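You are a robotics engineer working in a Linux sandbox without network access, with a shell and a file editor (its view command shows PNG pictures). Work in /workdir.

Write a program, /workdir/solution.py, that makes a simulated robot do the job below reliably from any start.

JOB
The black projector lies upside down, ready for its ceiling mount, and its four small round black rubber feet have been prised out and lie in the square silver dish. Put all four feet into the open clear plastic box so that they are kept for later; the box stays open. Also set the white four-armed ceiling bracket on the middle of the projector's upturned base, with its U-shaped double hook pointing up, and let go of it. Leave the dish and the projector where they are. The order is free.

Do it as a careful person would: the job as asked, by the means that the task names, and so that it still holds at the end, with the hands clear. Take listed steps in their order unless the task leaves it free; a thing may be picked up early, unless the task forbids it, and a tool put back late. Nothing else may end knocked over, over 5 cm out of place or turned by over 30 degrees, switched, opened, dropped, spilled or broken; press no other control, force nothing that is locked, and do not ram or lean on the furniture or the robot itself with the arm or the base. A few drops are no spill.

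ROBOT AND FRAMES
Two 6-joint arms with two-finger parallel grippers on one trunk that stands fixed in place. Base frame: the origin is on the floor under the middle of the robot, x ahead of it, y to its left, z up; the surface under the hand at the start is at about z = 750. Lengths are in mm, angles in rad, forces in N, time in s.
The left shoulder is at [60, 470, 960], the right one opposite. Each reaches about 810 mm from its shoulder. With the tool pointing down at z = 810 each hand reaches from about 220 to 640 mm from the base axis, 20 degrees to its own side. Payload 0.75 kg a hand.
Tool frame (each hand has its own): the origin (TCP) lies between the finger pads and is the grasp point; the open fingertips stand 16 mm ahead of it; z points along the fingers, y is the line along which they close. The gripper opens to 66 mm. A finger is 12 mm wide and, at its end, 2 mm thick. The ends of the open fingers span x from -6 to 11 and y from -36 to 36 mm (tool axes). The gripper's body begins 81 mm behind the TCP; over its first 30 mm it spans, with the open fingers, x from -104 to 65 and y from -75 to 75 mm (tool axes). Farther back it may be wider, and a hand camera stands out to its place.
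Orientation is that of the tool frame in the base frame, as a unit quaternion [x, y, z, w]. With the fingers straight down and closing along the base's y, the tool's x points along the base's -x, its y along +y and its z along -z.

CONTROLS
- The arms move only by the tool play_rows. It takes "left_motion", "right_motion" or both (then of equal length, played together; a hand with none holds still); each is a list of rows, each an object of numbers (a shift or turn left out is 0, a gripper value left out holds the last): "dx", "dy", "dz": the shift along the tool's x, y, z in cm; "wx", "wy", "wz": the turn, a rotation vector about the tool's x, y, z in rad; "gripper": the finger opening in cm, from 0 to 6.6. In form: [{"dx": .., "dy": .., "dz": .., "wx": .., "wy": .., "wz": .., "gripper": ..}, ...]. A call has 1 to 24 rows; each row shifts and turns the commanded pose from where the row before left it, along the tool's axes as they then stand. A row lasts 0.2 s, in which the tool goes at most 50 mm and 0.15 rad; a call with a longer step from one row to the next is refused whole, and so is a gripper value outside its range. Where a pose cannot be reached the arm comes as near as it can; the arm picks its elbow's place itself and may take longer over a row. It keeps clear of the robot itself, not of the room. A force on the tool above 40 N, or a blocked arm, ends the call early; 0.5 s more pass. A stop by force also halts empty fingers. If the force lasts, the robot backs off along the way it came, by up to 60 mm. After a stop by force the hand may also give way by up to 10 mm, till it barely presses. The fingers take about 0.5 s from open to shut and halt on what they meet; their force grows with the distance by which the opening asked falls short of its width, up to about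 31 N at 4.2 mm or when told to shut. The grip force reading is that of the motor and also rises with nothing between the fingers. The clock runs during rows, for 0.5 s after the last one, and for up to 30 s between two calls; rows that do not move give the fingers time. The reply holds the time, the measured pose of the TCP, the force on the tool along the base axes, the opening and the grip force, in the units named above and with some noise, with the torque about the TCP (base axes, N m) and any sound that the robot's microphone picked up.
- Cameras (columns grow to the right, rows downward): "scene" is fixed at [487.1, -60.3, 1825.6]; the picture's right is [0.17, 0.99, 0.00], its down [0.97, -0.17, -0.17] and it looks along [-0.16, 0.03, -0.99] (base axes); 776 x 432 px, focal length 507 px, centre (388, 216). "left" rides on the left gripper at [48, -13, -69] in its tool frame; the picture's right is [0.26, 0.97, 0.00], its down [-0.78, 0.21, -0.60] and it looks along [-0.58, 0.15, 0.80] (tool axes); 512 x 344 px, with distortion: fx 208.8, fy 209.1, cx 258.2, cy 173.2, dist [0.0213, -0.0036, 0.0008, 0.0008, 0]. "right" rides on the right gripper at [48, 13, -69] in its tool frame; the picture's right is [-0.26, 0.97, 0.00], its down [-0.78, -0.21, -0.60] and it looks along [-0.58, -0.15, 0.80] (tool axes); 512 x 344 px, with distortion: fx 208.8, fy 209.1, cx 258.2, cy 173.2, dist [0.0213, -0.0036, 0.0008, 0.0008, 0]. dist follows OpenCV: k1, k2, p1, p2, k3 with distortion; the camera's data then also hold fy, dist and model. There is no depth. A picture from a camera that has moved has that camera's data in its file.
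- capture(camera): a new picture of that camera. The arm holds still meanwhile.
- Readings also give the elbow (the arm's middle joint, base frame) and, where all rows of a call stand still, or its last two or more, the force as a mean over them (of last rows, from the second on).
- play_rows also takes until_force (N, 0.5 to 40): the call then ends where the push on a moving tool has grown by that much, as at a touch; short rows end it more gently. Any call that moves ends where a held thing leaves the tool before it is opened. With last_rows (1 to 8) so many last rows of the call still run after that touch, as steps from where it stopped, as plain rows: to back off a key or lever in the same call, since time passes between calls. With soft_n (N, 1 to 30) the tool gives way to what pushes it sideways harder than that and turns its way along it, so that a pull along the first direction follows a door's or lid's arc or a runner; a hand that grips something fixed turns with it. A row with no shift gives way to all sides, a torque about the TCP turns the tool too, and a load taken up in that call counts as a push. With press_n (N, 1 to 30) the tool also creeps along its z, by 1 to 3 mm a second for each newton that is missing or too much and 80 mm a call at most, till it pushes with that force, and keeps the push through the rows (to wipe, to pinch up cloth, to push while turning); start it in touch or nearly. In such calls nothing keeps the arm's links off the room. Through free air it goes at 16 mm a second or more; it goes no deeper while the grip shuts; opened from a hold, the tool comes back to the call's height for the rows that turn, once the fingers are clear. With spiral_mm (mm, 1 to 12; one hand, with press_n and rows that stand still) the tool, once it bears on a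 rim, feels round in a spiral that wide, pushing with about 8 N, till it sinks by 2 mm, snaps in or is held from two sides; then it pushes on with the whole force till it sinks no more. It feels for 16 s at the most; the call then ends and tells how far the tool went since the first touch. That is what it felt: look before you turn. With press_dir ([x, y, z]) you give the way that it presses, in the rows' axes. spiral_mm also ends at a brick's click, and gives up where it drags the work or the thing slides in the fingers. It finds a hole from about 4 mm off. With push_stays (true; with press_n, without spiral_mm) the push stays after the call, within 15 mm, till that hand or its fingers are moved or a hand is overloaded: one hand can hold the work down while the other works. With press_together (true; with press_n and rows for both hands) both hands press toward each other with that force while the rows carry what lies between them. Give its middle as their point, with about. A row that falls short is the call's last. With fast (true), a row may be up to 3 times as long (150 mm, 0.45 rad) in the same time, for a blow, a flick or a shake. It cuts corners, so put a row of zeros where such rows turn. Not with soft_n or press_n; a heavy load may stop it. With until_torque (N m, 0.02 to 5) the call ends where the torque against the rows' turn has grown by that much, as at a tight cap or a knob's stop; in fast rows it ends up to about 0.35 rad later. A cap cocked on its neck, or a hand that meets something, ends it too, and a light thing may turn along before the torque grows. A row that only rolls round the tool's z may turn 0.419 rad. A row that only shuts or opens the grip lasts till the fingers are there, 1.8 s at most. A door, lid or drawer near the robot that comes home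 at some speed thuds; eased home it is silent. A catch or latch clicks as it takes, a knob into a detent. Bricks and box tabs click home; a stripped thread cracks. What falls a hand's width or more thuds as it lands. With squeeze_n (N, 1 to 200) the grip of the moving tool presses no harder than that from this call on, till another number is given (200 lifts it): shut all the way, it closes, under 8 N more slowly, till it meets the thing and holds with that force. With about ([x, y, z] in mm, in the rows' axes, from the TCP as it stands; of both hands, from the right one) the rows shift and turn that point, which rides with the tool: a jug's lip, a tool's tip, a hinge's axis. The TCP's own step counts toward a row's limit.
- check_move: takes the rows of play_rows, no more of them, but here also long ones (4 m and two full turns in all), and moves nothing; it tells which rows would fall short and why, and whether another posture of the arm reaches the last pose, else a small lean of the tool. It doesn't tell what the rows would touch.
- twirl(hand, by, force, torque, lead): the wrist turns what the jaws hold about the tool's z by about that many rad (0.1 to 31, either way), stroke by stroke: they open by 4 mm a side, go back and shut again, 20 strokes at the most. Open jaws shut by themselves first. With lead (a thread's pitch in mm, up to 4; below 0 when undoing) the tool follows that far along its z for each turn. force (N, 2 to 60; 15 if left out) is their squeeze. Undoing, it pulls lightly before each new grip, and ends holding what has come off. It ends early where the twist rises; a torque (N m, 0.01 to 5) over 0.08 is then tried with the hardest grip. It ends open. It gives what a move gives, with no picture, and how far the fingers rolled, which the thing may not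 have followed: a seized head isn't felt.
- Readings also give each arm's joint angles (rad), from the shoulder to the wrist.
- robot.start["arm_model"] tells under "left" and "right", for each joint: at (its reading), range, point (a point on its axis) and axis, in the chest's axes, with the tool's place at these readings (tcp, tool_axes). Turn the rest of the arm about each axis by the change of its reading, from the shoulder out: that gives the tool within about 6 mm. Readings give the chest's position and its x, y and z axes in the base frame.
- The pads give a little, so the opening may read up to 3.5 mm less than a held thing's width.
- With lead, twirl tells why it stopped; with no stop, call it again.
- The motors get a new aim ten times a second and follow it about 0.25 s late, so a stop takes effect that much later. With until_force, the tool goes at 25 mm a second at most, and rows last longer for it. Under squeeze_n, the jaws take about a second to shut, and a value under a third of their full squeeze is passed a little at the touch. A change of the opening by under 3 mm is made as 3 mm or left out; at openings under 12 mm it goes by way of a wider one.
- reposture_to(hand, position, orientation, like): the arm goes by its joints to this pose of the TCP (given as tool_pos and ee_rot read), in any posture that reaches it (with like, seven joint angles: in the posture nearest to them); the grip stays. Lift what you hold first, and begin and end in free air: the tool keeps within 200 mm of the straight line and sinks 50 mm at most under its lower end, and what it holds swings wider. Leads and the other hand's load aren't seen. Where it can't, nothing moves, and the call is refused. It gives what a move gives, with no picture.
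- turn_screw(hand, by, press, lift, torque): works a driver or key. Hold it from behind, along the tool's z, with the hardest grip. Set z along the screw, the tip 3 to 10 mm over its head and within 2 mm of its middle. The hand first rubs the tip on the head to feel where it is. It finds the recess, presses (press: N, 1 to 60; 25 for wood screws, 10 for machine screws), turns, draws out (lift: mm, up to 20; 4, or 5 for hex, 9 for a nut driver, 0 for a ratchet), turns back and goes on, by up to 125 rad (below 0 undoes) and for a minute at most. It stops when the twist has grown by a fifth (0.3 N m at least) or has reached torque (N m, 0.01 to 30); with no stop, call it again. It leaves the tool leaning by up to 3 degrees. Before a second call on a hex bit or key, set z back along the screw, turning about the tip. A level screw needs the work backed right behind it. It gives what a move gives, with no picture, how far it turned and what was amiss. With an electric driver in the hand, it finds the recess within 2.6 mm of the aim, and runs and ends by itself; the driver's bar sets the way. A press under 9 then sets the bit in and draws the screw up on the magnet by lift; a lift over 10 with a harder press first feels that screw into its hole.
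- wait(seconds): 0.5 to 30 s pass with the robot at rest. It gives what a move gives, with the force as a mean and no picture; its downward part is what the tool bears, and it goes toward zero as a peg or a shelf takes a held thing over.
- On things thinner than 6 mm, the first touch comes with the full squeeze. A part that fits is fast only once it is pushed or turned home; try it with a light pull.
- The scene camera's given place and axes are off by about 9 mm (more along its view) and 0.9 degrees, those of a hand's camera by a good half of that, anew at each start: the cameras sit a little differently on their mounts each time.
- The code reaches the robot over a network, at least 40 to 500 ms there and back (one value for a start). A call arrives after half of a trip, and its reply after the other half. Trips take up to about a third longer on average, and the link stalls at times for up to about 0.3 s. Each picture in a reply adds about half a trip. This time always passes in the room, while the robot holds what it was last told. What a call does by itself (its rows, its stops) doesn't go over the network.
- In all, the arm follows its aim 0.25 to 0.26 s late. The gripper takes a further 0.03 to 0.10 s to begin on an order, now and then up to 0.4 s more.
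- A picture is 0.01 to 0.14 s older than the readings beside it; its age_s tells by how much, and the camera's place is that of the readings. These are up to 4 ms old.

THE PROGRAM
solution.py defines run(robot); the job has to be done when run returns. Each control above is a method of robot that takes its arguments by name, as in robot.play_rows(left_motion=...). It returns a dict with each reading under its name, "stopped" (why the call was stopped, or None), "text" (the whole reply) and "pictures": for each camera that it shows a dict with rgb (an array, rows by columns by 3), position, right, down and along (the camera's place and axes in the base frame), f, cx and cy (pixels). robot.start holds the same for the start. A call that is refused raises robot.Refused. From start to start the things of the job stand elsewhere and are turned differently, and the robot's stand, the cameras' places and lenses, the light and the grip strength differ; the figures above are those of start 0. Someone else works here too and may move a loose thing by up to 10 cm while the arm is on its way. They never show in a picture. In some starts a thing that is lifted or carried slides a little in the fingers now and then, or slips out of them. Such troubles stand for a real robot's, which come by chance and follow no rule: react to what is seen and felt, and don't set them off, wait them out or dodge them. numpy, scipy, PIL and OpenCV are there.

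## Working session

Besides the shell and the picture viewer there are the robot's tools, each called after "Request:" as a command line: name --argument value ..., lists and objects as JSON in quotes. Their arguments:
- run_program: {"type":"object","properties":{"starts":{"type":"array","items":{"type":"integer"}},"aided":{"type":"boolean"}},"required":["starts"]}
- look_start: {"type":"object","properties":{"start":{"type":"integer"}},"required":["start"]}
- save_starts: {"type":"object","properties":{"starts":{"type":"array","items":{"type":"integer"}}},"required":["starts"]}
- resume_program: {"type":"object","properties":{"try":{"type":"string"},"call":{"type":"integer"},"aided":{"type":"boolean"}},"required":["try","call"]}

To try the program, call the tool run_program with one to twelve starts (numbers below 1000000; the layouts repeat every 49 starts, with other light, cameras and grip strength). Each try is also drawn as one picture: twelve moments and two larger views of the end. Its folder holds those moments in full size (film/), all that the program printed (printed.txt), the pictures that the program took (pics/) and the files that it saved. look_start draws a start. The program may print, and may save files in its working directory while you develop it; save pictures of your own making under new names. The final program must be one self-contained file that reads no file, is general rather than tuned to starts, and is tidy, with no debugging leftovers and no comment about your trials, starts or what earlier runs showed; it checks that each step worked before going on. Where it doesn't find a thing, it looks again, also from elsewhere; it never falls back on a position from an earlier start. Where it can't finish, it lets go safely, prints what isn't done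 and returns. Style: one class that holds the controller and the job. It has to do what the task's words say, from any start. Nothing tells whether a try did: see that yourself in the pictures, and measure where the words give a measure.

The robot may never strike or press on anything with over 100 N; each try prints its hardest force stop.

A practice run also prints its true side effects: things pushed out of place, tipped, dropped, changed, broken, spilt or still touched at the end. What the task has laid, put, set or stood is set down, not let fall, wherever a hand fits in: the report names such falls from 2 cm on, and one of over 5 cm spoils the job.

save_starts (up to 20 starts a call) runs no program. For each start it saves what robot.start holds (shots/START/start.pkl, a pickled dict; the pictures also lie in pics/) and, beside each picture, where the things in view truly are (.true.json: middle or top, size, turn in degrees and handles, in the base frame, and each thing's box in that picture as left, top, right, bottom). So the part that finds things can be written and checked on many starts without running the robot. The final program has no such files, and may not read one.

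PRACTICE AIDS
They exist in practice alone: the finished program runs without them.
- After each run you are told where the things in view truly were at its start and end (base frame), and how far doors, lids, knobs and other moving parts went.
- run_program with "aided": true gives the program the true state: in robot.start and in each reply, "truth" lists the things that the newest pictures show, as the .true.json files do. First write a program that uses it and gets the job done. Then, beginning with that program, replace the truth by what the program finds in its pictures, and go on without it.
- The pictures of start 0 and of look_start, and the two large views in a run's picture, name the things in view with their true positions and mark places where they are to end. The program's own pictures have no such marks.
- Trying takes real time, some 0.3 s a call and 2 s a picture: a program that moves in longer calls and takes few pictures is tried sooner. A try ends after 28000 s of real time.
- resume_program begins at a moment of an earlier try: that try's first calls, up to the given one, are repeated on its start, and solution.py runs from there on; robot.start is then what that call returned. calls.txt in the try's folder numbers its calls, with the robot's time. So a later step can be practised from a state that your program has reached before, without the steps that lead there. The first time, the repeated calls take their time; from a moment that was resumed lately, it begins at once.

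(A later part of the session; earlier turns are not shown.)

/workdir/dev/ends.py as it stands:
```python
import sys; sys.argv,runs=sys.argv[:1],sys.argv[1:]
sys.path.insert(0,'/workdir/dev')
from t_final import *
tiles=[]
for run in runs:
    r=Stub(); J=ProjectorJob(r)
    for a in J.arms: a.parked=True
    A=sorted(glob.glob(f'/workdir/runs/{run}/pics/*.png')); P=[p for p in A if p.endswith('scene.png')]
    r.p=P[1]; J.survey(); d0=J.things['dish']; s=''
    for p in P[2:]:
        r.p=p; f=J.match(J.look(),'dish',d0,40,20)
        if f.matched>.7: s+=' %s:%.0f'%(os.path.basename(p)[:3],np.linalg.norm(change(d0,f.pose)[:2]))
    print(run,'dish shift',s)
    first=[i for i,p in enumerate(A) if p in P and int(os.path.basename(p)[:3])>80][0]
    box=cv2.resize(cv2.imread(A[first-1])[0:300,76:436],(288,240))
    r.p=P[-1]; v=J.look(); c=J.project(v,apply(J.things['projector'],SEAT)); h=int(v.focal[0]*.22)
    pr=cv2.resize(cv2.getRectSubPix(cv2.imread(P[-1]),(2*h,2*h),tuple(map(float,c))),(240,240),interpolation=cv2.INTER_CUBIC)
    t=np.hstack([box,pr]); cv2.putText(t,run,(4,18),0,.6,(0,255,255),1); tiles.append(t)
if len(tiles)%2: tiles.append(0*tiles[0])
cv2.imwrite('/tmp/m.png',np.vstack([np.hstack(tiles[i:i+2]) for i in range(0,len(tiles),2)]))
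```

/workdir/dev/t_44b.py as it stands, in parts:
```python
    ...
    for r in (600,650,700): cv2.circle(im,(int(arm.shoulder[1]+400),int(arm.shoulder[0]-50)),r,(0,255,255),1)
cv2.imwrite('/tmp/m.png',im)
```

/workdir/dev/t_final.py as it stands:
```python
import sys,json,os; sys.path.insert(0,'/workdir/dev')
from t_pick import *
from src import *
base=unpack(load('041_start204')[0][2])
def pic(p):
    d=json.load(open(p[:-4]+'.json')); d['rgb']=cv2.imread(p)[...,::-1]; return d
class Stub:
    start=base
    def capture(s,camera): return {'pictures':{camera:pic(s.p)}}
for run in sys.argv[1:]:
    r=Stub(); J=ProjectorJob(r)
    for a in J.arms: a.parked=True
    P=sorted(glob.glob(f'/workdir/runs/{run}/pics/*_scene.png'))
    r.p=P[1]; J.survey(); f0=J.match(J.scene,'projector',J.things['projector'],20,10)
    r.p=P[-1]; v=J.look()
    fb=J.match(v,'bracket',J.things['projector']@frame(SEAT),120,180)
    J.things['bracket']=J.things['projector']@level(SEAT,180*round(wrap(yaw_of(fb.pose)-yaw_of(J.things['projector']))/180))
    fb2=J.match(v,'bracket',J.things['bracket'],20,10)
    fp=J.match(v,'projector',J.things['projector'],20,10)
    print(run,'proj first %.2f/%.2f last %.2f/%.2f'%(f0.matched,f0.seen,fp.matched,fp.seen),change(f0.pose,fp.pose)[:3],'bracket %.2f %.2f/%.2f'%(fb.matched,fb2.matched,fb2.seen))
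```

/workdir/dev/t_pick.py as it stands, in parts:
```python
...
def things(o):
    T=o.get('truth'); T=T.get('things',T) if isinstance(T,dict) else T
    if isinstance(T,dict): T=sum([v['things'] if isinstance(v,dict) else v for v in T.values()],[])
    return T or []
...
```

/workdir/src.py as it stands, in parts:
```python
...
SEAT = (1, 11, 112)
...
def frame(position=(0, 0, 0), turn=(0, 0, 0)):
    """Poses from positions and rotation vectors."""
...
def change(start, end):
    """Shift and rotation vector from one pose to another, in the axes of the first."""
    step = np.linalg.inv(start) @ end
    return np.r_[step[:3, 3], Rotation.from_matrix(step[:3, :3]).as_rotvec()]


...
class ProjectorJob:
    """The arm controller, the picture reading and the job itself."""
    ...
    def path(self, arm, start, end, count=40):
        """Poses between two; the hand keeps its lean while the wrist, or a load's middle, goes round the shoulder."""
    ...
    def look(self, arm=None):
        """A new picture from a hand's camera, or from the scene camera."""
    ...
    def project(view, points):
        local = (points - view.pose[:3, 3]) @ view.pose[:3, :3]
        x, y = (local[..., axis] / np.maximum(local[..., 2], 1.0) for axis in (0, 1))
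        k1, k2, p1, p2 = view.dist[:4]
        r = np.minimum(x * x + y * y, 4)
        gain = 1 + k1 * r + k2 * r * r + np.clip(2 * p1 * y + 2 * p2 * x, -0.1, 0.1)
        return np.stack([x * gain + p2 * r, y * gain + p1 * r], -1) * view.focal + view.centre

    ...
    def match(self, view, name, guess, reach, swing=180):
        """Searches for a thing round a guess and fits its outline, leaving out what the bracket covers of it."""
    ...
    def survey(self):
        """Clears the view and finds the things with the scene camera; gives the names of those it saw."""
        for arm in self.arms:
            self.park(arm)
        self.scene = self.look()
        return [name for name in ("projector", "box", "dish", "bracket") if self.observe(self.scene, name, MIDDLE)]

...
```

```bash
cd /workdir && cat > dev/t_1002.py <<'E'
import sys; sys.argv,runs=sys.argv[:1],sys.argv[1:]
sys.path.insert(0,'/workdir/dev')
from t_final import *
run=runs[0]; r=Stub(); J=ProjectorJob(r)
for a in J.arms: a.parked=True
P=sorted(glob.glob(f'/workdir/runs/{run}/pics/*_scene.png'))
r.p=P[1]; J.survey(); seat=J.things['projector']@frame(SEAT); T=[]
for n in runs[1:]:
    r.p=f'/workdir/runs/{run}/pics/{int(n):03d}_scene.png'; v=J.look()
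    f=J.match(v,'bracket',seat,120,180)
    print(n,'%.2f'%f.matched,change(seat,f.pose).round(2))
    c=J.project(v,seat[:3,3]); h=int(v.focal[0]*.2)
    t=cv2.resize(cv2.getRectSubPix(cv2.imread(r.p),(2*h,2*h),tuple(map(float,c))),(420,420),interpolation=cv2.INTER_CUBIC)
    cv2.drawMarker(t,(210,210),(0,0,255)); T.append(t)
cv2.imwrite('/tmp/m.png',np.hstack(T))
E
OMP_NUM_THREADS=1 python dev/t_1002.py 052_start1002 194 215 239
```

```text
194 1.00 [ 7.  10.6  0.7  0.  -0.   3.1]
215 0.99 [ 5.8 10.   1.1  0.  -0.   3.1]
239 0.95 [ 3.4  2.8 -1.3 -0.  -0.  -3.1]
```

View /tmp/m.png

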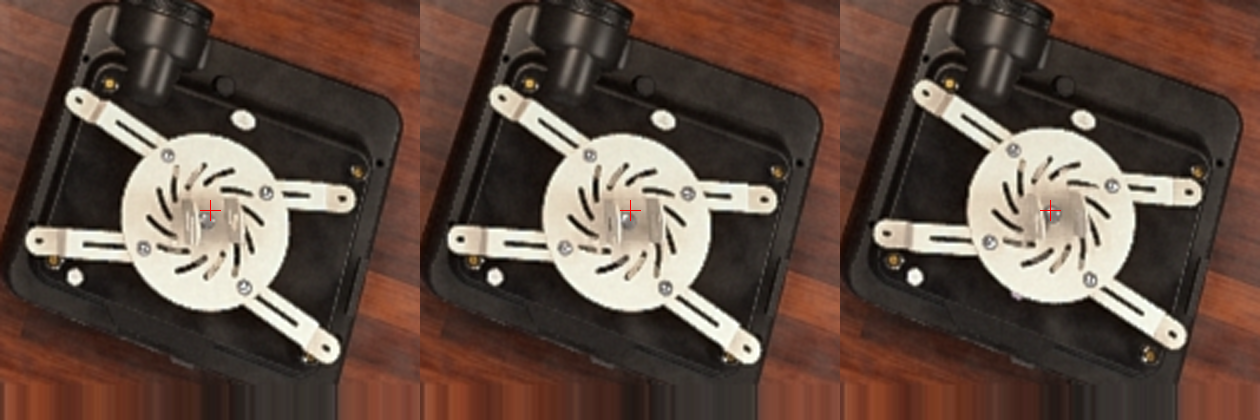

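Request:
run_program --starts '[1013,1014,1015,1016,1017,1018,1019,1020,1021,1022,1023,1024]'

```text
start 1013: the program ran to its end; ended at 316 s after 164 calls; force stops 0; side effects: none; picture: runs/053_start1013/film.png
truly, at the start (base frame, mm): food box middle [303.0, -249.0, 780.0], turned 163.0 degrees; rubber foot middle [298.0, -68.0, 756.0], turned -90.0 degrees; ceiling bracket middle [510.0, -150.0, 775.0], turned -90.0 degrees; projector middle [391.0, 310.0, 810.0], turned -20.0 degrees; screw dish middle [280.0, -50.0, 756.0], turned -90.0 degrees; tilt foot middle [372.0, 215.0, 857.0], turned -20.0 degrees; lens cap middle [413.0, 136.0, 822.0], turned -20.0 degrees; focus ring middle [416.0, 145.0, 822.0], turned to 20.0 degrees (shut 0.0, open 120.0); second bracket arm middle [494.0, -67.0, 767.0], slid to -0.0 (shut -48.0, open 22.0); first arm pivot middle [452.0, -147.0, 774.0], turned to 0.0 degrees (shut -60.0, open 40.0); second arm pivot middle [507.0, -90.0, 774.0], turned to 0.0 degrees (shut -60.0, open 40.0); first bracket arm middle [431.0, -135.0, 767.0], slid to 0.0 (shut -46.0, open 24.0); bracket yoke middle [510.0, -150.0, 792.0], turned to 0.0 degrees (shut 0.0, open 360.0); dust filter middle [268.0, 387.0, 817.0], turned -20.0 degrees; fourth arm pivot middle [513.0, -211.0, 774.0], turned to -0.0 degrees (shut -60.0, open 40.0); fourth bracket arm middle [526.0, -233.0, 767.0], slid to 0.0 (shut -48.0, open 22.0)
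truly, at the end (base frame, mm): food box middle [303.0, -249.0, 780.0], turned 163.0 degrees; ceiling bracket middle [392.0, 319.0, 889.0], turned -64.0 degrees; projector middle [391.0, 310.0, 810.0], turned -20.0 degrees; screw dish middle [276.0, -47.0, 756.0], turned -89.0 degrees; lid middle [330.0, -600.0, 763.0], turned -90.0 degrees; second bracket arm middle [341.0, 386.0, 878.0], slid to -0.0 (shut -48.0, open 22.0); second arm pivot middle [363.0, 372.0, 885.0], turned to 0.4 degrees (shut -60.0, open 40.0); dust filter middle [268.0, 387.0, 817.0], turned -20.0 degrees; bracket yoke middle [392.0, 321.0, 906.0], turned to 1.0 degrees (shut 0.0, open 360.0); first bracket arm middle [314.0, 299.0, 884.0], slid to 0.1 (shut -46.0, open 24.0); first arm pivot middle [338.0, 297.0, 891.0], turned to -2.9 degrees (shut -60.0, open 40.0); third arm pivot middle [445.0, 341.0, 885.0], turned to 0.2 degrees (shut -60.0, open 40.0); third bracket arm middle [457.0, 340.0, 878.0], slid to -0.0 (shut -34.0, open 36.0); fourth arm pivot middle [421.0, 266.0, 891.0], turned to -0.1 degrees (shut -60.0, open 40.0); video lead plug middle [570.0, -571.0, 755.0], turned 0.0 degrees; fourth bracket arm middle [442.0, 251.0, 884.0], slid to 0.0 (shut -48.0, open 22.0)
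truly, parts that move: focus ring turns from 0 (shut) to 120 (open) degrees: 20 at the start, 20 to 20 on the way, 20 at the end; second bracket arm slides from -48 (shut) to 22 (open) mm: -0 at the start, -0 to -0 on the way, -0 at the end; first arm pivot turns from -60 (shut) to 40 (open) degrees: 0 at the start, -2.9 to 1 on the way, -2.9 at the end; second arm pivot turns from -60 (shut) to 40 (open) degrees: 0 at the start, 0 to 0.4 on the way, 0.4 at the end; first bracket arm slides from -46 (shut) to 24 (open) mm: 0 at the start, -0.1 to 0.1 on the way, 0.1 at the end; bracket yoke turns from 0 (shut) to 360 (open) degrees: 0 at the start, -0.5 to 1 on the way, 1 at the end; fourth arm pivot turns from -60 (shut) to 40 (open) degrees: -0 at the start, -0.2 to -0 on the way, -0.1 at the end; fourth bracket arm slides from -48 (shut) to 22 (open) mm: 0 at the start, 0 to 0 on the way, 0 at the end

start 1014: the program ran to its end; ended at 322 s after 155 calls; force stops 0; side effects: none; picture: runs/053_start1014/film.png
truly, at the start (base frame, mm): rubber foot middle [262.0, -82.0, 756.0], turned -90.0 degrees; food box middle [317.0, -277.0, 780.0], turned 61.0 degrees; rubber foot middle [262.0, -118.0, 756.0], turned -90.0 degrees; rubber foot middle [298.0, -82.0, 756.0], turned -90.0 degrees; rubber foot middle [298.0, -118.0, 756.0], turned -90.0 degrees; ceiling bracket middle [510.0, -200.0, 775.0], turned -90.0 degrees; projector middle [346.0, 334.0, 810.0], turned 3.0 degrees; screw dish middle [280.0, -100.0, 756.0], turned -90.0 degrees; tilt foot middle [367.0, 238.0, 857.0], turned 3.0 degrees; lens cap middle [436.0, 182.0, 822.0], turned 3.0 degrees; focus ring middle [435.0, 192.0, 822.0], turned to 20.0 degrees (shut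 0.0, open 120.0); lid middle [330.0, -650.0, 763.0], turned -90.0 degrees; fourth bracket arm middle [526.0, -283.0, 767.0], slid to 0.0 (shut -48.0, open 22.0); fourth arm pivot middle [513.0, -261.0, 774.0], turned to -0.0 degrees (shut -60.0, open 40.0); tin lid middle [635.0, -505.0, 770.0], turned -90.0 degrees; second bracket arm middle [494.0, -117.0, 767.0], slid to -0.0 (shut -48.0, open 22.0)
truly, at the end (base frame, mm): food box middle [317.0, -277.0, 780.0], turned 61.0 degrees; ceiling bracket middle [351.0, 339.0, 889.0], turned -42.0 degrees; projector middle [346.0, 334.0, 810.0], turned 3.0 degrees; screw dish middle [287.0, -101.0, 756.0], turned -91.0 degrees; second bracket arm middle [280.0, 382.0, 878.0], slid to -0.0 (shut -48.0, open 22.0); second arm pivot middle [305.0, 377.0, 885.0], turned to 1.0 degrees (shut -60.0, open 40.0); lid middle [330.0, -650.0, 763.0], turned -90.0 degrees; third arm pivot middle [393.0, 379.0, 885.0], turned to -0.4 degrees (shut -60.0, open 40.0); bracket yoke middle [351.0, 340.0, 906.0], turned to 1.3 degrees (shut 0.0, open 360.0); third bracket arm middle [404.0, 382.0, 879.0], slid to -0.0 (shut -34.0, open 36.0); dust filter middle [203.0, 356.0, 817.0], turned 3.0 degrees; first arm pivot middle [310.0, 298.0, 891.0], turned to -0.2 degrees (shut -60.0, open 40.0); first bracket arm middle [287.0, 290.0, 885.0], slid to -0.0 (shut -46.0, open 24.0); fourth arm pivot middle [398.0, 300.0, 891.0], turned to -0.6 degrees (shut -60.0, open 40.0); fourth bracket arm middle [423.0, 294.0, 885.0], slid to 0.0 (shut -48.0, open 22.0); video lead plug middle [570.0, -620.0, 755.0], turned 0.0 degrees
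truly, parts that move: focus ring turns from 0 (shut) to 120 (open) degrees: 20 at the start, 20 to 20 on the way, 20 at the end; fourth bracket arm slides from -48 (shut) to 22 (open) mm: 0 at the start, 0 to 0 on the way, 0 at the end; fourth arm pivot turns from -60 (shut) to 40 (open) degrees: -0 at the start, -0.6 to -0 on the way, -0.6 at the end; second bracket arm slides from -48 (shut) to 22 (open) mm: -0 at the start, -0 to -0 on the way, -0 at the end; first bracket arm slides from -46 (shut) to 24 (open) mm: 0 at the start, 0 to 0 on the way, -0 at the end; first arm pivot turns from -60 (shut) to 40 (open) degrees: 0 at the start, -0.2 to 1.9 on the way, -0.2 at the end; bracket yoke turns from 0 (shut) to 360 (open) degrees: 0 at the start, -0.5 to 1.3 on the way, 1.3 at the end; third bracket arm slides from -34 (shut) to 36 (open) mm: -0 at the start, -0 to -0 on the way, -0 at the end

start 1015: the program ran to its end; ended at 328 s after 169 calls; force stops 0; side effects: none; picture: runs/053_start1015/film.png
truly, at the start (base frame, mm): rubber foot middle [362.0, 18.0, 756.0], turned -90.0 degrees; food box middle [399.0, -303.0, 780.0], turned -161.0 degrees; rubber foot middle [362.0, -18.0, 756.0], turned -90.0 degrees; rubber foot middle [398.0, 18.0, 756.0], turned -90.0 degrees; rubber foot middle [398.0, -18.0, 756.0], turned -90.0 degrees; ceiling bracket middle [610.0, -100.0, 775.0], turned -90.0 degrees; projector middle [498.0, 263.0, 810.0], turned -109.0 degrees; screw dish middle [380.0, 0.0, 756.0], turned -90.0 degrees; focus ring middle [334.0, 234.0, 822.0], turned to 20.0 degrees (shut 0.0, open 120.0); tilt foot middle [402.0, 280.0, 857.0], turned -109.0 degrees; lens cap middle [324.0, 237.0, 822.0], turned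 -109.0 degrees; first bracket arm middle [531.0, -85.0, 767.0], slid to 0.0 (shut -46.0, open 24.0); first arm pivot middle [552.0, -97.0, 774.0], turned to 0.0 degrees (shut -60.0, open 40.0); bracket yoke middle [610.0, -99.0, 792.0], turned to 0.0 degrees (shut 0.0, open 360.0); fourth arm pivot middle [613.0, -160.0, 774.0], turned to -0.0 degrees (shut -60.0, open 40.0); second arm pivot middle [607.0, -39.0, 774.0], turned to 0.0 degrees (shut -60.0, open 40.0)
truly, at the end (base frame, mm): food box middle [399.0, -303.0, 780.0], turned -161.0 degrees; rubber foot middle [425.0, -303.0, 757.0], turned -34.0 degrees; ceiling bracket middle [510.0, 259.0, 884.0], turned -153.0 degrees; projector middle [498.0, 263.0, 810.0], turned -109.0 degrees; screw dish middle [383.0, 2.0, 756.0], turned -90.0 degrees; lid middle [430.0, -550.0, 763.0], turned -90.0 degrees; first bracket arm middle [491.0, 336.0, 876.0], slid to -0.0 (shut -46.0, open 24.0); tilt foot middle [402.0, 280.0, 857.0], turned -109.0 degrees; first arm pivot middle [487.0, 312.0, 883.0], turned to -8.0 degrees (shut -60.0, open 40.0); lens cap middle [324.0, 237.0, 822.0], turned -109.0 degrees; dust filter middle [573.0, 387.0, 817.0], turned -109.0 degrees; focus ring middle [334.0, 234.0, 822.0], turned to 20.0 degrees (shut 0.0, open 120.0)
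truly, parts that move: focus ring turns from 0 (shut) to 120 (open) degrees: 20 at the start, 20 to 20 on the way, 20 at the end; first bracket arm slides from -46 (shut) to 24 (open) mm: 0 at the start, 0 to 0 on the way, -0 at the end; first arm pivot turns from -60 (shut) to 40 (open) degrees: 0 at the start, -8.4 to 0 on the way, -8 at the end; bracket yoke turns from 0 (shut) to 360 (open) degrees: 0 at the start, 0 to 1.8 on the way, 1 at the end; fourth arm pivot turns from -60 (shut) to 40 (open) degrees: -0 at the start, -0 to 2.5 on the way, 1.5 at the end; second arm pivot turns from -60 (shut) to 40 (open) degrees: 0 at the start, -0.3 to 2.3 on the way, 2.3 at the end; second bracket arm slides from -48 (shut) to 22 (open) mm: -0 at the start, -0 to -0 on the way, -0 at the end; fourth bracket arm slides from -48 (shut) to 22 (open) mm: 0 at the start, 0 to 0 on the way, 0 at the end

start 1016: the program ran to its end; ended at 361 s after 165 calls; force stops 0; side effects: none; picture: runs/053_start1016/film.png
truly, at the start (base frame, mm): rubber foot middle [312.0, 18.0, 756.0], turned -90.0 degrees; food box middle [441.0, -271.0, 780.0], turned 79.0 degrees; rubber foot middle [312.0, -18.0, 756.0], turned -90.0 degrees; rubber foot middle [348.0, 18.0, 756.0], turned -90.0 degrees; rubber foot middle [348.0, -18.0, 756.0], turned -90.0 degrees; ceiling bracket middle [560.0, -100.0, 775.0], turned -90.0 degrees; projector middle [408.0, 266.0, 810.0], turned -107.0 degrees; screw dish middle [330.0, 0.0, 756.0], turned -90.0 degrees; tilt foot middle [312.0, 279.0, 857.0], turned -107.0 degrees; focus ring middle [245.0, 230.0, 822.0], turned to 20.0 degrees (shut 0.0, open 120.0); lens cap middle [236.0, 233.0, 822.0], turned -107.0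 degrees; dust filter middle [477.0, 394.0, 817.0], turned -107.0 degrees; first bracket arm middle [481.0, -85.0, 767.0], slid to 0.0 (shut -46.0, open 24.0); first arm pivot middle [502.0, -97.0, 774.0], turned to 0.0 degrees (shut -60.0, open 40.0); second bracket arm middle [544.0, -17.0, 767.0], slid to -0.0 (shut -48.0, open 22.0); second arm pivot middle [557.0, -39.0, 774.0], turned to 0.0 degrees (shut -60.0, open 40.0)
truly, at the end (base frame, mm): food box middle [441.0, -271.0, 780.0], turned 79.0 degrees; rubber foot middle [444.0, -279.0, 757.0], turned -161.0 degrees; rubber foot middle [431.0, -292.0, 757.0], turned -158.0 degrees; ceiling bracket middle [422.0, 261.0, 889.0], turned 30.0 degrees; projector middle [408.0, 266.0, 810.0], turned -107.0 degrees; screw dish middle [332.0, 1.0, 756.0], turned -90.0 degrees; lid middle [380.0, -550.0, 763.0], turned -90.0 degrees; third bracket arm middle [395.0, 325.0, 884.0], slid to -0.1 (shut -34.0, open 36.0); third arm pivot middle [396.0, 313.0, 890.0], turned to 0.4 degrees (shut -60.0, open 40.0); dust filter middle [477.0, 394.0, 817.0], turned -107.0 degrees; tilt foot middle [312.0, 279.0, 857.0], turned -107.0 degrees; fourth bracket arm middle [485.0, 315.0, 880.0], slid to 0.0 (shut -48.0, open 22.0); bracket yoke middle [422.0, 260.0, 906.0], turned to -0.5 degrees (shut 0.0, open 360.0); fourth arm pivot middle [473.0, 293.0, 886.0], turned to -0.1 degrees (shut -60.0, open 40.0); second arm pivot middle [371.0, 228.0, 889.0], turned to 0.1 degrees (shut -60.0, open 40.0); lens cap middle [236.0, 233.0, 822.0], turned -107.0 degrees
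truly, parts that move: focus ring turns from 0 (shut) to 120 (open) degrees: 20 at the start, 20 to 20 on the way, 20 at the end; first bracket arm slides from -46 (shut) to 24 (open) mm: 0 at the start, 0 to 0 on the way, 0 at the end; first arm pivot turns from -60 (shut) to 40 (open) degrees: 0 at the start, -0.3 to 0.2 on the way, -0.3 at the end; second bracket arm slides from -48 (shut) to 22 (open) mm: -0 at the start, -0 to -0 on the way, -0 at the end; second arm pivot turns from -60 (shut) to 40 (open) degrees: 0 at the start, -0.1 to 0.1 on the way, 0.1 at the end; bracket yoke turns from 0 (shut) to 360 (open) degrees: 0 at the start, -0.5 to 0.1 on the way, -0.5 at the end; fourth arm pivot turns from -60 (shut) to 40 (open) degrees: -0 at the start, -0.1 to 0.1 on the way, -0.1 at the end; fourth bracket arm slides from -48 (shut) to 22 (open) mm: 0 at the start, 0 to 0 on the way, 0 at the end

start 1017: the program ran to its end; ended at 399 s after 168 calls; force stops 0; side effects: none; picture: runs/053_start1017/film.png
truly, at the start (base frame, mm): rubber foot middle [362.0, -32.0, 756.0], turned -90.0 degrees; food box middle [351.0, -313.0, 780.0], turned -129.0 degrees; rubber foot middle [362.0, -68.0, 756.0], turned -90.0 degrees; rubber foot middle [398.0, -32.0, 756.0], turned -90.0 degrees; rubber foot middle [398.0, -68.0, 756.0], turned -90.0 degrees; ceiling bracket middle [610.0, -150.0, 775.0], turned -90.0 degrees; projector middle [435.0, 303.0, 810.0], turned -77.0 degrees; screw dish middle [380.0, -50.0, 756.0], turned -90.0 degrees; focus ring middle [312.0, 190.0, 822.0], turned to 20.0 degrees (shut 0.0, open 120.0); lens cap middle [303.0, 188.0, 822.0], turned -77.0 degrees; tilt foot middle [345.0, 265.0, 857.0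], turned -77.0 degrees; first arm pivot middle [552.0, -147.0, 774.0], turned to 0.0 degrees (shut -60.0, open 40.0); first bracket arm middle [531.0, -135.0, 767.0], slid to 0.0 (shut -46.0, open 24.0); bracket yoke middle [610.0, -149.0, 792.0], turned to 0.0 degrees (shut 0.0, open 360.0); fourth arm pivot middle [613.0, -210.0, 774.0], turned to -0.0 degrees (shut -60.0, open 40.0); fourth bracket arm middle [626.0, -233.0, 767.0], slid to 0.0 (shut -48.0, open 22.0)
truly, at the end (base frame, mm): food box middle [351.0, -313.0, 780.0], turned -129.0 degrees; ceiling bracket middle [448.0, 303.0, 889.0], turned 59.0 degrees; projector middle [435.0, 303.0, 810.0], turned -77.0 degrees; screw dish middle [384.0, -51.0, 756.0], turned -90.0 degrees; dust filter middle [432.0, 447.0, 817.0], turned -77.0 degrees; lid middle [430.0, -600.0, 763.0], turned -90.0 degrees; third bracket arm middle [393.0, 346.0, 884.0], slid to -0.1 (shut -34.0, open 36.0); third arm pivot middle [400.0, 336.0, 890.0], turned to -0.6 degrees (shut -60.0, open 40.0); fourth bracket arm middle [476.0, 382.0, 878.0], slid to 0.0 (shut -48.0, open 22.0); fourth arm pivot middle [476.0, 356.0, 885.0], turned to 0.7 degrees (shut -60.0, open 40.0); bracket yoke middle [448.0, 303.0, 906.0], turned to -0.6 degrees (shut 0.0, open 360.0); tilt foot middle [345.0, 265.0, 857.0], turned -77.0 degrees; second arm pivot middle [419.0, 250.0, 890.0], turned to 0.9 degrees (shut -60.0, open 40.0); first arm pivot middle [496.0, 270.0, 885.0], turned to 0.4 degrees (shut -60.0, open 40.0)
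truly, parts that move: focus ring turns from 0 (shut) to 120 (open) degrees: 20 at the start, 20 to 20 on the way, 20 at the end; first arm pivot turns from -60 (shut) to 40 (open) degrees: 0 at the start, -1.4 to 0.9 on the way, 0.4 at the end; first bracket arm slides from -46 (shut) to 24 (open) mm: 0 at the start, 0 to 0 on the way, -0 at the end; bracket yoke turns from 0 (shut) to 360 (open) degrees: 0 at the start, -0.6 to 0.1 on the way, -0.6 at the end; fourth arm pivot turns from -60 (shut) to 40 (open) degrees: -0 at the start, -0 to 1.4 on the way, 0.7 at the end; fourth bracket arm slides from -48 (shut) to 22 (open) mm: 0 at the start, 0 to 0 on the way, 0 at the end; second bracket arm slides from -48 (shut) to 22 (open) mm: -0 at the start, -0 to -0 on the way, -0 at the end; second arm pivot turns from -60 (shut) to 40 (open) degrees: 0 at the start, -0.2 to 0.9 on the way, 0.9 at the end
stow_foot was cut short: stopped in row 6 (right hand): the held thing left the tool; the commanded pose is now the measured one

start 1018: the program ran to its end; ended at 368 s after 175 calls; force stops 0; side effects: none; picture: runs/053_start1018/film.png
truly, at the start (base frame, mm): rubber foot middle [362.0, 18.0, 756.0], turned -90.0 degrees; food box middle [423.0, -250.0, 780.0], turned -23.0 degrees; rubber foot middle [362.0, -18.0, 756.0], turned -90.0 degrees; rubber foot middle [398.0, 18.0, 756.0], turned -90.0 degrees; rubber foot middle [398.0, -18.0, 756.0], turned -90.0 degrees; ceiling bracket middle [610.0, -100.0, 775.0], turned -90.0 degrees; projector middle [444.0, 398.0, 810.0], turned -59.0 degrees; screw dish middle [380.0, 0.0, 756.0], turned -90.0 degrees; lens cap middle [353.0, 248.0, 822.0], turned -59.0 degrees;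 focus ring middle [361.0, 253.0, 822.0], turned to 20.0 degrees (shut 0.0, open 120.0); tilt foot middle [370.0, 335.0, 857.0], turned -59.0 degrees; first bracket arm middle [531.0, -85.0, 767.0], slid to 0.0 (shut -46.0, open 24.0); first arm pivot middle [552.0, -97.0, 774.0], turned to 0.0 degrees (shut -60.0, open 40.0); bracket yoke middle [610.0, -100.0, 792.0], turned to 0.0 degrees (shut 0.0, open 360.0); dust filter middle [397.0, 535.0, 817.0], turned -59.0 degrees; fourth arm pivot middle [613.0, -161.0, 774.0], turned to -0.0 degrees (shut -60.0, open 40.0)
truly, at the end (base frame, mm): food box middle [423.0, -250.0, 780.0], turned -23.0 degrees; ceiling bracket middle [458.0, 401.0, 889.0], turned -103.0 degrees; projector middle [444.0, 398.0, 810.0], turned -59.0 degrees; screw dish middle [381.0, 4.0, 756.0], turned -90.0 degrees; first bracket arm middle [385.0, 433.0, 884.0], slid to -0.3 (shut -46.0, open 24.0); dust filter middle [397.0, 535.0, 817.0], turned -59.0 degrees; first arm pivot middle [402.0, 417.0, 890.0], turned to -1.0 degrees (shut -60.0, open 40.0); second bracket arm middle [461.0, 485.0, 880.0], slid to -0.0 (shut -48.0, open 22.0); second arm pivot middle [469.0, 460.0, 887.0], turned to 0.1 degrees (shut -60.0, open 40.0); bracket yoke middle [459.0, 401.0, 906.0], turned to 1.7 degrees (shut 0.0, open 360.0); lid middle [430.0, -550.0, 763.0], turned -90.0 degrees; tilt foot middle [370.0, 335.0, 857.0], turned -59.0 degrees; fourth arm pivot middle [447.0, 341.0, 888.0], turned to 0.6 degrees (shut -60.0, open 40.0); third arm pivot middle [514.0, 384.0, 885.0], turned to -0.2 degrees (shut -60.0, open 40.0); fourth bracket arm middle [454.0, 317.0, 882.0], slid to 0.0 (shut -48.0, open 22.0); third bracket arm middle [522.0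, 376.0, 879.0], slid to 0.1 (shut -34.0, open 36.0)
truly, parts that move: focus ring turns from 0 (shut) to 120 (open) degrees: 20 at the start, 20 to 20 on the way, 20 at the end; first bracket arm slides from -46 (shut) to 24 (open) mm: 0 at the start, -0.3 to 0 on the way, -0.3 at the end; first arm pivot turns from -60 (shut) to 40 (open) degrees: 0 at the start, -1.2 to 0 on the way, -1 at the end; bracket yoke turns from 0 (shut) to 360 (open) degrees: 0 at the start, 0 to 3.3 on the way, 1.7 at the end; fourth arm pivot turns from -60 (shut) to 40 (open) degrees: -0 at the start, -0 to 0.6 on the way, 0.6 at the end; second bracket arm slides from -48 (shut) to 22 (open) mm: -0 at the start, -0 to -0 on the way, -0 at the end; second arm pivot turns from -60 (shut) to 40 (open) degrees: 0 at the start, -0.3 to 0.1 on the way, 0.1 at the end; fourth bracket arm slides from -48 (shut) to 22 (open) mm: 0 at the start, 0 to 0 on the way, 0 at the end

start 1019: the program ran to its end; ended at 318 s after 157 calls; force stops 0; side effects: none; picture: runs/053_start1019/film.png
truly, at the start (base frame, mm): rubber foot middle [362.0, -82.0, 756.0], turned -90.0 degrees; food box middle [410.0, -246.0, 780.0], turned -169.0 degrees; rubber foot middle [362.0, -118.0, 756.0], turned -90.0 degrees; rubber foot middle [398.0, -82.0, 756.0], turned -90.0 degrees; rubber foot middle [398.0, -118.0, 756.0], turned -90.0 degrees; ceiling bracket middle [610.0, -200.0, 775.0], turned -90.0 degrees; projector middle [448.0, 226.0, 810.0], turned -73.0 degrees; screw dish middle [380.0, -100.0, 756.0], turned -90.0 degrees; focus ring middle [333.0, 104.0, 822.0], turned to 20.0 degrees (shut 0.0, open 120.0); lens cap middle [324.0, 101.0, 822.0], turned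 -73.0 degrees; tilt foot middle [361.0, 182.0, 857.0], turned -73.0 degrees; first bracket arm middle [531.0, -185.0, 767.0], slid to 0.0 (shut -46.0, open 24.0); first arm pivot middle [552.0, -197.0, 774.0], turned to 0.0 degrees (shut -60.0, open 40.0); bracket yoke middle [610.0, -200.0, 792.0], turned to 0.0 degrees (shut 0.0, open 360.0); second bracket arm middle [594.0, -117.0, 767.0], slid to -0.0 (shut -48.0, open 22.0); fourth arm pivot middle [613.0, -261.0, 774.0], turned to -0.0 degrees (shut -60.0, open 40.0)
truly, at the end (base frame, mm): food box middle [410.0, -246.0, 780.0], turned -169.0 degrees; rubber foot middle [407.0, -259.0, 757.0], turned -38.0 degrees; rubber foot middle [437.0, -250.0, 757.0], turned -37.0 degrees; ceiling bracket middle [461.0, 226.0, 889.0], turned 64.0 degrees; projector middle [448.0, 226.0, 810.0], turned -73.0 degrees; screw dish middle [379.0, -100.0, 756.0], turned -90.0 degrees; lid middle [430.0, -650.0, 763.0], turned -90.0 degrees; dust filter middle [433.0, 370.0, 817.0], turned -73.0 degrees; third bracket arm middle [403.0, 265.0, 884.0], slid to -0.1 (shut -34.0, open 36.0); fourth bracket arm middle [483.0, 307.0, 878.0], slid to -0.0 (shut -48.0, open 22.0); third arm pivot middle [411.0, 255.0, 890.0], turned to 0.2 degrees (shut -60.0, open 40.0); fourth arm pivot middle [485.0, 282.0, 885.0], turned to -0.1 degrees (shut -60.0, open 40.0)
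truly, parts that move: focus ring turns from 0 (shut) to 120 (open) degrees: 20 at the start, 20 to 20 on the way, 20 at the end; first bracket arm slides from -46 (shut) to 24 (open) mm: 0 at the start, 0 to 0 on the way, 0 at the end; first arm pivot turns from -60 (shut) to 40 (open) degrees: 0 at the start, 0 to 0.7 on the way, 0.5 at the end; bracket yoke turns from 0 (shut) to 360 (open) degrees: 0 at the start, -0.3 to 0.4 on the way, -0.3 at the end; second bracket arm slides from -48 (shut) to 22 (open) mm: -0 at the start, -0 to -0 on the way, 0 at the end; fourth arm pivot turns from -60 (shut) to 40 (open) degrees: -0 at the start, -0.1 to -0 on the way, -0.1 at the end; second arm pivot turns from -60 (shut) to 40 (open) degrees: 0 at the start, 0 to 0.3 on the way, 0.3 at the end; fourth bracket arm slides from -48 (shut) to 22 (open) mm: 0 at the start, 0 to 0 on the way, -0 at the end

start 1020: the program ran to its end; ended at 319 s after 164 calls; force stops 0; side effects: none; picture: runs/053_start1020/film.png
truly, at the start (base frame, mm): rubber foot middle [362.0, 18.0, 756.0], turned -90.0 degrees; food box middle [348.0, -169.0, 780.0], turned 1.0 degrees; rubber foot middle [362.0, -18.0, 756.0], turned -90.0 degrees; rubber foot middle [398.0, 18.0, 756.0], turned -90.0 degrees; rubber foot middle [398.0, -18.0, 756.0], turned -90.0 degrees; ceiling bracket middle [610.0, -100.0, 775.0], turned -90.0 degrees; projector middle [428.0, 318.0, 810.0], turned -94.0 degrees; screw dish middle [380.0, 0.0, 756.0], turned -90.0 degrees; focus ring middle [276.0, 247.0, 822.0], turned to 20.0 degrees (shut 0.0, open 120.0); tilt foot middle [331.0, 309.0, 857.0], turned -94.0 degrees; lens cap middle [267.0, 248.0, 822.0], turned -94.0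 degrees; first bracket arm middle [531.0, -85.0, 767.0], slid to 0.0 (shut -46.0, open 24.0); first arm pivot middle [552.0, -97.0, 774.0], turned to 0.0 degrees (shut -60.0, open 40.0); bracket yoke middle [610.0, -100.0, 792.0], turned to 0.0 degrees (shut 0.0, open 360.0); dust filter middle [468.0, 457.0, 817.0], turned -94.0 degrees; fourth arm pivot middle [613.0, -161.0, 774.0], turned to -0.0 degrees (shut -60.0, open 40.0)
truly, at the end (base frame, mm): food box middle [348.0, -169.0, 780.0], turned 1.0 degrees; ceiling bracket middle [439.0, 317.0, 889.0], turned 42.0 degrees; projector middle [428.0, 318.0, 810.0], turned -94.0 degrees; screw dish middle [381.0, 5.0, 756.0], turned -91.0 degrees; third bracket arm middle [400.0, 374.0, 884.0], slid to -0.0 (shut -34.0, open 36.0); third arm pivot middle [403.0, 362.0, 890.0], turned to 0.7 degrees (shut -60.0, open 40.0); lid middle [430.0, -550.0, 763.0], turned -90.0 degrees; dust filter middle [468.0, 457.0, 817.0], turned -94.0 degrees; tilt foot middle [331.0, 309.0, 857.0], turned -94.0 degrees; fourth bracket arm middle [490.0, 383.0, 878.0], slid to 0.0 (shut -48.0, open 22.0); bracket yoke middle [439.0, 317.0, 906.0], turned to -0.6 degrees (shut 0.0, open 360.0); fourth arm pivot middle [482.0, 359.0, 885.0], turned to 0.2 degrees (shut -60.0, open 40.0); second arm pivot middle [395.0, 274.0, 890.0], turned to 0.4 degrees (shut -60.0, open 40.0); second bracket arm middle [387.0, 250.0, 884.0], slid to -0.0 (shut -48.0, open 22.0); lens cap middle [267.0, 248.0, 822.0], turned -94.0 degrees; focus ring middle [276.0, 247.0, 822.0], turned to 20.0 degrees (shut 0.0, open 120.0)
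truly, parts that move: focus ring turns from 0 (shut) to 120 (open) degrees: 20 at the start, 20 to 20 on the way, 20 at the end; first bracket arm slides from -46 (shut) to 24 (open) mm: 0 at the start, 0 to 0 on the way, -0 at the end; first arm pivot turns from -60 (shut) to 40 (open) degrees: 0 at the start, -0.5 to 0.1 on the way, -0.5 at the end; bracket yoke turns from 0 (shut) to 360 (open) degrees: 0 at the start, -0.6 to 0.3 on the way, -0.6 at the end; fourth arm pivot turns from -60 (shut) to 40 (open) degrees: -0 at the start, -0 to 0.4 on the way, 0.2 at the end; second bracket arm slides from -48 (shut) to 22 (open) mm: -0 at the start, -0 to -0 on the way, -0 at the end; second arm pivot turns from -60 (shut) to 40 (open) degrees: 0 at the start, -0.2 to 0.4 on the way, 0.4 at the end; fourth bracket arm slides from -48 (shut) to 22 (open) mm: 0 at the start, 0 to 0 on the way, 0 at the end

start 1021: the program ran to its end; ended at 421 s after 198 calls; force stops 0; side effects: none; picture: runs/053_start1021/film.png
truly, at the start (base frame, mm): rubber foot middle [262.0, 18.0, 756.0], turned -90.0 degrees; food box middle [290.0, -318.0, 780.0], turned -175.0 degrees; rubber foot middle [262.0, -18.0, 756.0], turned -90.0 degrees; rubber foot middle [298.0, 18.0, 756.0], turned -90.0 degrees; rubber foot middle [298.0, -18.0, 756.0], turned -90.0 degrees; ceiling bracket middle [510.0, -100.0, 775.0], turned -90.0 degrees; projector middle [480.0, 213.0, 810.0], turned -90.0 degrees; screw dish middle [280.0, 0.0, 756.0], turned -90.0 degrees; tilt foot middle [384.0, 198.0, 857.0], turned -90.0 degrees; focus ring middle [334.0, 132.0, 822.0], turned to 20.0 degrees (shut 0.0, open 120.0); lens cap middle [324.0, 133.0, 822.0],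 turned -90.0 degrees; second bracket arm middle [494.0, -17.0, 767.0], slid to -0.0 (shut -48.0, open 22.0); first bracket arm middle [431.0, -85.0, 767.0], slid to 0.0 (shut -46.0, open 24.0); second arm pivot middle [507.0, -39.0, 774.0], turned to 0.0 degrees (shut -60.0, open 40.0); first arm pivot middle [452.0, -97.0, 774.0], turned to 0.0 degrees (shut -60.0, open 40.0); bracket yoke middle [510.0, -99.0, 792.0], turned to 0.0 degrees (shut 0.0, open 360.0)
truly, at the end (base frame, mm): rubber foot middle [266.0, -320.0, 757.0], turned -82.0 degrees; food box middle [290.0, -318.0, 780.0], turned -175.0 degrees; rubber foot middle [281.0, -333.0, 756.0], turned 178.0 degrees; ceiling bracket middle [489.0, 211.0, 889.0], turned 45.0 degrees; projector middle [480.0, 213.0, 810.0], turned -90.0 degrees; screw dish middle [281.0, 1.0, 756.0], turned -90.0 degrees; lid middle [330.0, -550.0, 763.0], turned -90.0 degrees; dust filter middle [510.0, 355.0, 817.0], turned -90.0 degrees; third bracket arm middle [447.0, 266.0, 884.0], slid to -0.1 (shut -34.0, open 36.0); third arm pivot middle [450.0, 255.0, 891.0], turned to -1.3 degrees (shut -60.0, open 40.0); video lead plug middle [570.0, -520.0, 755.0], turned 0.0 degrees
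truly, parts that move: focus ring turns from 0 (shut) to 120 (open) degrees: 20 at the start, 20 to 20 on the way, 20 at the end; second bracket arm slides from -48 (shut) to 22 (open) mm: -0 at the start, -0 to -0 on the way, 0 at the end; first bracket arm slides from -46 (shut) to 24 (open) mm: 0 at the start, 0 to 0.1 on the way, 0.1 at the end; second arm pivot turns from -60 (shut) to 40 (open) degrees: 0 at the start, 0 to 1.5 on the way, 1.5 at the end; first arm pivot turns from -60 (shut) to 40 (open) degrees: 0 at the start, 0 to 0.5 on the way, 0.4 at the end; bracket yoke turns from 0 (shut) to 360 (open) degrees: 0 at the start, -0.5 to 0.3 on the way, -0.5 at the end; fourth bracket arm slides from -48 (shut) to 22 (open) mm: 0 at the start, -0.1 to 0 on the way, -0.1 at the end; third bracket arm slides from -34 (shut) to 36 (open) mm: -0 at the start, -0.1 to -0 on the way, -0.1 at the end
stow_foot was cut short: stopped in row 10 (right hand): the held thing left the tool; the commanded pose is now the measured one

start 1022: the program ran to its end; ended at 341 s after 157 calls; force stops 0; side effects: none; picture: runs/053_start1022/film.png
truly, at the start (base frame, mm): rubber foot middle [362.0, -32.0, 756.0], turned -90.0 degrees; food box middle [462.0, -320.0, 780.0], turned -146.0 degrees; rubber foot middle [362.0, -68.0, 756.0], turned -90.0 degrees; rubber foot middle [398.0, -32.0, 756.0], turned -90.0 degrees; rubber foot middle [398.0, -68.0, 756.0], turned -90.0 degrees; ceiling bracket middle [610.0, -150.0, 775.0], turned -90.0 degrees; projector middle [427.0, 216.0, 810.0], turned -104.0 degrees; screw dish middle [380.0, -50.0, 756.0], turned -90.0 degrees; tilt foot middle [330.0, 223.0, 857.0], turned -104.0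 degrees; focus ring middle [266.0, 171.0, 822.0], turned to 20.0 degrees (shut 0.0, open 120.0); lens cap middle [257.0, 174.0, 822.0], turned -104.0 degrees; dust filter middle [489.0, 347.0, 817.0], turned -104.0 degrees; first bracket arm middle [531.0, -135.0, 767.0], slid to 0.0 (shut -46.0, open 24.0); second bracket arm middle [594.0, -67.0, 767.0], slid to -0.0 (shut -48.0, open 22.0); first arm pivot middle [552.0, -147.0, 774.0], turned to 0.0 degrees (shut -60.0, open 40.0); second arm pivot middle [607.0, -90.0, 774.0], turned to 0.0 degrees (shut -60.0, open 40.0)
truly, at the end (base frame, mm): rubber foot middle [463.0, -306.0, 757.0], turned -141.0 degrees; food box middle [462.0, -320.0, 780.0], turned -146.0 degrees; rubber foot middle [460.0, -328.0, 757.0], turned 161.0 degrees; rubber foot middle [486.0, -307.0, 757.0], turned -130.0 degrees; rubber foot middle [439.0, -326.0, 757.0], turned 174.0 degrees; ceiling bracket middle [440.0, 213.0, 889.0], turned 33.0 degrees; projector middle [427.0, 216.0, 810.0], turned -104.0 degrees; screw dish middle [381.0, -49.0, 756.0], turned -90.0 degrees; lid middle [430.0, -600.0, 763.0], turned -90.0 degrees; third bracket arm middle [410.0, 276.0, 884.0], slid to -0.1 (shut -34.0, open 36.0); third arm pivot middle [411.0, 264.0, 890.0], turned to 0.3 degrees (shut -60.0, open 40.0); dust filter middle [489.0, 347.0, 817.0], turned -104.0 degrees; tilt foot middle [330.0, 223.0, 857.0], turned -104.0 degrees
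truly, parts that move: focus ring turns from 0 (shut) to 120 (open) degrees: 20 at the start, 20 to 20 on the way, 20 at the end; first bracket arm slides from -46 (shut) to 24 (open) mm: 0 at the start, 0 to 0 on the way, -0 at the end; second bracket arm slides from -48 (shut) to 22 (open) mm: -0 at the start, -0 to -0 on the way, 0 at the end; first arm pivot turns from -60 (shut) to 40 (open) degrees: 0 at the start, -0.5 to 0.6 on the way, -0.4 at the end; second arm pivot turns from -60 (shut) to 40 (open) degrees: 0 at the start, -0.3 to 0.3 on the way, 0.3 at the end; bracket yoke turns from 0 (shut) to 360 (open) degrees: 0 at the start, -0.9 to 0.1 on the way, -0.9 at the end; fourth arm pivot turns from -60 (shut) to 40 (open) degrees: -0 at the start, -0 to 0.3 on the way, 0 at the end; fourth bracket arm slides from -48 (shut) to 22 (open) mm: 0 at the start, 0 to 0 on the way, 0 at the end

start 1023: the program ran to its end; ended at 328 s after 163 calls; force stops 0; side effects: none; picture: runs/053_start1023/film.png
truly, at the start (base frame, mm): rubber foot middle [362.0, 18.0, 756.0], turned -90.0 degrees; food box middle [373.0, -140.0, 780.0], turned 7.0 degrees; rubber foot middle [362.0, -18.0, 756.0], turned -90.0 degrees; rubber foot middle [398.0, 18.0, 756.0], turned -90.0 degrees; rubber foot middle [398.0, -18.0, 756.0], turned -90.0 degrees; ceiling bracket middle [610.0, -100.0, 775.0], turned -90.0 degrees; projector middle [475.0, 302.0, 810.0], turned -58.0 degrees; screw dish middle [380.0, 0.0, 756.0], turned -90.0 degrees; lens cap middle [386.0, 151.0, 822.0], turned -58.0 degrees; focus ring middle [394.0, 156.0, 822.0], turned to 20.0 degrees (shut 0.0, open 120.0); tilt foot middle [402.0, 238.0, 857.0], turned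 -58.0 degrees; first bracket arm middle [531.0, -85.0, 767.0], slid to 0.0 (shut -46.0, open 24.0); bracket yoke middle [610.0, -99.0, 792.0], turned to 0.0 degrees (shut 0.0, open 360.0); fourth arm pivot middle [613.0, -160.0, 774.0], turned to -0.0 degrees (shut -60.0, open 40.0); fourth bracket arm middle [626.0, -183.0, 767.0], slid to 0.0 (shut -48.0, open 22.0); dust filter middle [426.0, 438.0, 817.0], turned -58.0 degrees
truly, at the end (base frame, mm): food box middle [373.0, -140.0, 780.0], turned 7.0 degrees; rubber foot middle [379.0, -134.0, 757.0], turned -15.0 degrees; ceiling bracket middle [482.0, 311.0, 889.0], turned -102.0 degrees; projector middle [475.0, 302.0, 810.0], turned -58.0 degrees; screw dish middle [382.0, 0.0, 756.0], turned -90.0 degrees; dust filter middle [426.0, 438.0, 817.0], turned -58.0 degrees; lid middle [430.0, -550.0, 763.0], turned -90.0 degrees; first bracket arm middle [408.0, 343.0, 884.0], slid to -0.0 (shut -46.0, open 24.0); second bracket arm middle [484.0, 395.0, 878.0], slid to -0.0 (shut -48.0, open 22.0); first arm pivot middle [426.0, 327.0, 890.0], turned to -1.9 degrees (shut -60.0, open 40.0); second arm pivot middle [492.0, 371.0, 885.0], turned to 0.5 degrees (shut -60.0, open 40.0); bracket yoke middle [483.0, 312.0, 906.0], turned to 0.2 degrees (shut 0.0, open 360.0); tilt foot middle [402.0, 238.0, 857.0], turned -58.0 degrees
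truly, parts that move: focus ring turns from 0 (shut) to 120 (open) degrees: 20 at the start, 20 to 20 on the way, 20 at the end; first bracket arm slides from -46 (shut) to 24 (open) mm: 0 at the start, 0 to 0 on the way, -0 at the end; bracket yoke turns from 0 (shut) to 360 (open) degrees: 0 at the start, -0.4 to 0.2 on the way, 0.2 at the end; fourth arm pivot turns from -60 (shut) to 40 (open) degrees: -0 at the start, -0.2 to 0.1 on the way, -0.1 at the end; fourth bracket arm slides from -48 (shut) to 22 (open) mm: 0 at the start, 0 to 0 on the way, -0 at the end; second bracket arm slides from -48 (shut) to 22 (open) mm: -0 at the start, -0 to -0 on the way, -0 at the end; first arm pivot turns from -60 (shut) to 40 (open) degrees: 0 at the start, -1.9 to 1.1 on the way, -1.9 at the end; second arm pivot turns from -60 (shut) to 40 (open) degrees: 0 at the start, -0.1 to 0.5 on the way, 0.5 at the end

start 1024: the program ran to its end; ended at 306 s after 161 calls; force stops 0; side effects: none; picture: runs/053_start1024/film.png
truly, at the start (base frame, mm): rubber foot middle [312.0, -82.0, 756.0], turned -90.0 degrees; food box middle [357.0, -259.0, 780.0], turned 179.0 degrees; rubber foot middle [312.0, -118.0, 756.0], turned -90.0 degrees; rubber foot middle [348.0, -82.0, 756.0], turned -90.0 degrees; rubber foot middle [348.0, -118.0, 756.0], turned -90.0 degrees; ceiling bracket middle [560.0, -200.0, 775.0], turned -90.0 degrees; projector middle [515.0, 179.0, 810.0], turned -55.0 degrees; screw dish middle [330.0, -100.0, 756.0], turned -90.0 degrees; tilt foot middle [445.0, 111.0, 857.0], turned -55.0 degrees; lens cap middle [434.0, 23.0, 822.0], turned -55.0 degrees; focus ring middle [442.0, 28.0, 822.0], turned to 20.0 degrees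 (shut 0.0, open 120.0); first arm pivot middle [502.0, -197.0, 774.0], turned to 0.0 degrees (shut -60.0, open 40.0); fourth arm pivot middle [563.0, -260.0, 774.0], turned to -0.0 degrees (shut -60.0, open 40.0); first bracket arm middle [481.0, -185.0, 767.0], slid to 0.0 (shut -46.0, open 24.0); bracket yoke middle [560.0, -199.0, 792.0], turned to 0.0 degrees (shut 0.0, open 360.0); fourth bracket arm middle [576.0, -283.0, 767.0], slid to 0.0 (shut -48.0, open 22.0)
truly, at the end (base frame, mm): rubber foot middle [348.0, -270.0, 757.0], turned -59.0 degrees; food box middle [357.0, -259.0, 780.0], turned 179.0 degrees; rubber foot middle [364.0, -255.0, 757.0], turned -44.0 degrees; ceiling bracket middle [524.0, 185.0, 889.0], turned -99.0 degrees; projector middle [515.0, 179.0, 810.0], turned -55.0 degrees; screw dish middle [329.0, -100.0, 756.0], turned -90.0 degrees; lid middle [380.0, -650.0, 763.0], turned -90.0 degrees; dust filter middle [458.0, 312.0, 817.0], turned -55.0 degrees
truly, parts that move: focus ring turns from 0 (shut) to 120 (open) degrees: 20 at the start, 20 to 20 on the way, 20 at the end; first arm pivot turns from -60 (shut) to 40 (open) degrees: 0 at the start, -2.2 to 0.3 on the way, -2.2 at the end; fourth arm pivot turns from -60 (shut) to 40 (open) degrees: -0 at the start, -0.2 to -0 on the way, -0.2 at the end; first bracket arm slides from -46 (shut) to 24 (open) mm: 0 at the start, 0 to 0.1 on the way, 0.1 at the end; bracket yoke turns from 0 (shut) to 360 (open) degrees: 0 at the start, -0.2 to 2.4 on the way, 2.4 at the end; fourth bracket arm slides from -48 (shut) to 22 (open) mm: 0 at the start, 0 to 0 on the way, -0 at the end; second bracket arm slides from -48 (shut) to 22 (open) mm: -0 at the start, -0 to -0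 on the way, 0 at the end; third arm pivot turns from -60 (shut) to 40 (open) degrees: -0 at the start, -0.1 to -0 on the way, -0.1 at the end
```

```bash
cd /workdir && cp src.py dev/src_v13.py; OMP_NUM_THREADS=1 python dev/ends.py $(ls runs | grep ^053)
```

```text
053_start1013 dish shift  143:5 148:5 173:5 186:5 188:5 198:5
053_start1014 dish shift  134:7 139:7 146:7 153:7 164:7 169:7 177:7 179:7 187:7
053_start1015 dish shift  139:4 144:4 191:4 193:4 203:4
053_start1016 dish shift  144:2 149:2 187:2 189:2 198:2
053_start1017 dish shift  151:4 156:4 192:4 194:4 204:4
053_start1018 dish shift  154:4 160:4 198:4 200:4 208:4
053_start1019 dish shift  138:0 142:0 177:1 179:1 189:0
053_start1020 dish shift  144:6 149:6 186:6 188:6 197:6
053_start1021 dish shift  141:1 176:1 180:1 189:2 194:1 206:1 223:1 225:1 233:1
053_start1022 dish shift  133:2 138:2 177:2 179:2 189:2
053_start1023 dish shift  141:2 145:2 184:2 186:2 196:2
053_start1024 dish shift  136:0 140:0 179:0 181:0 191:0
```

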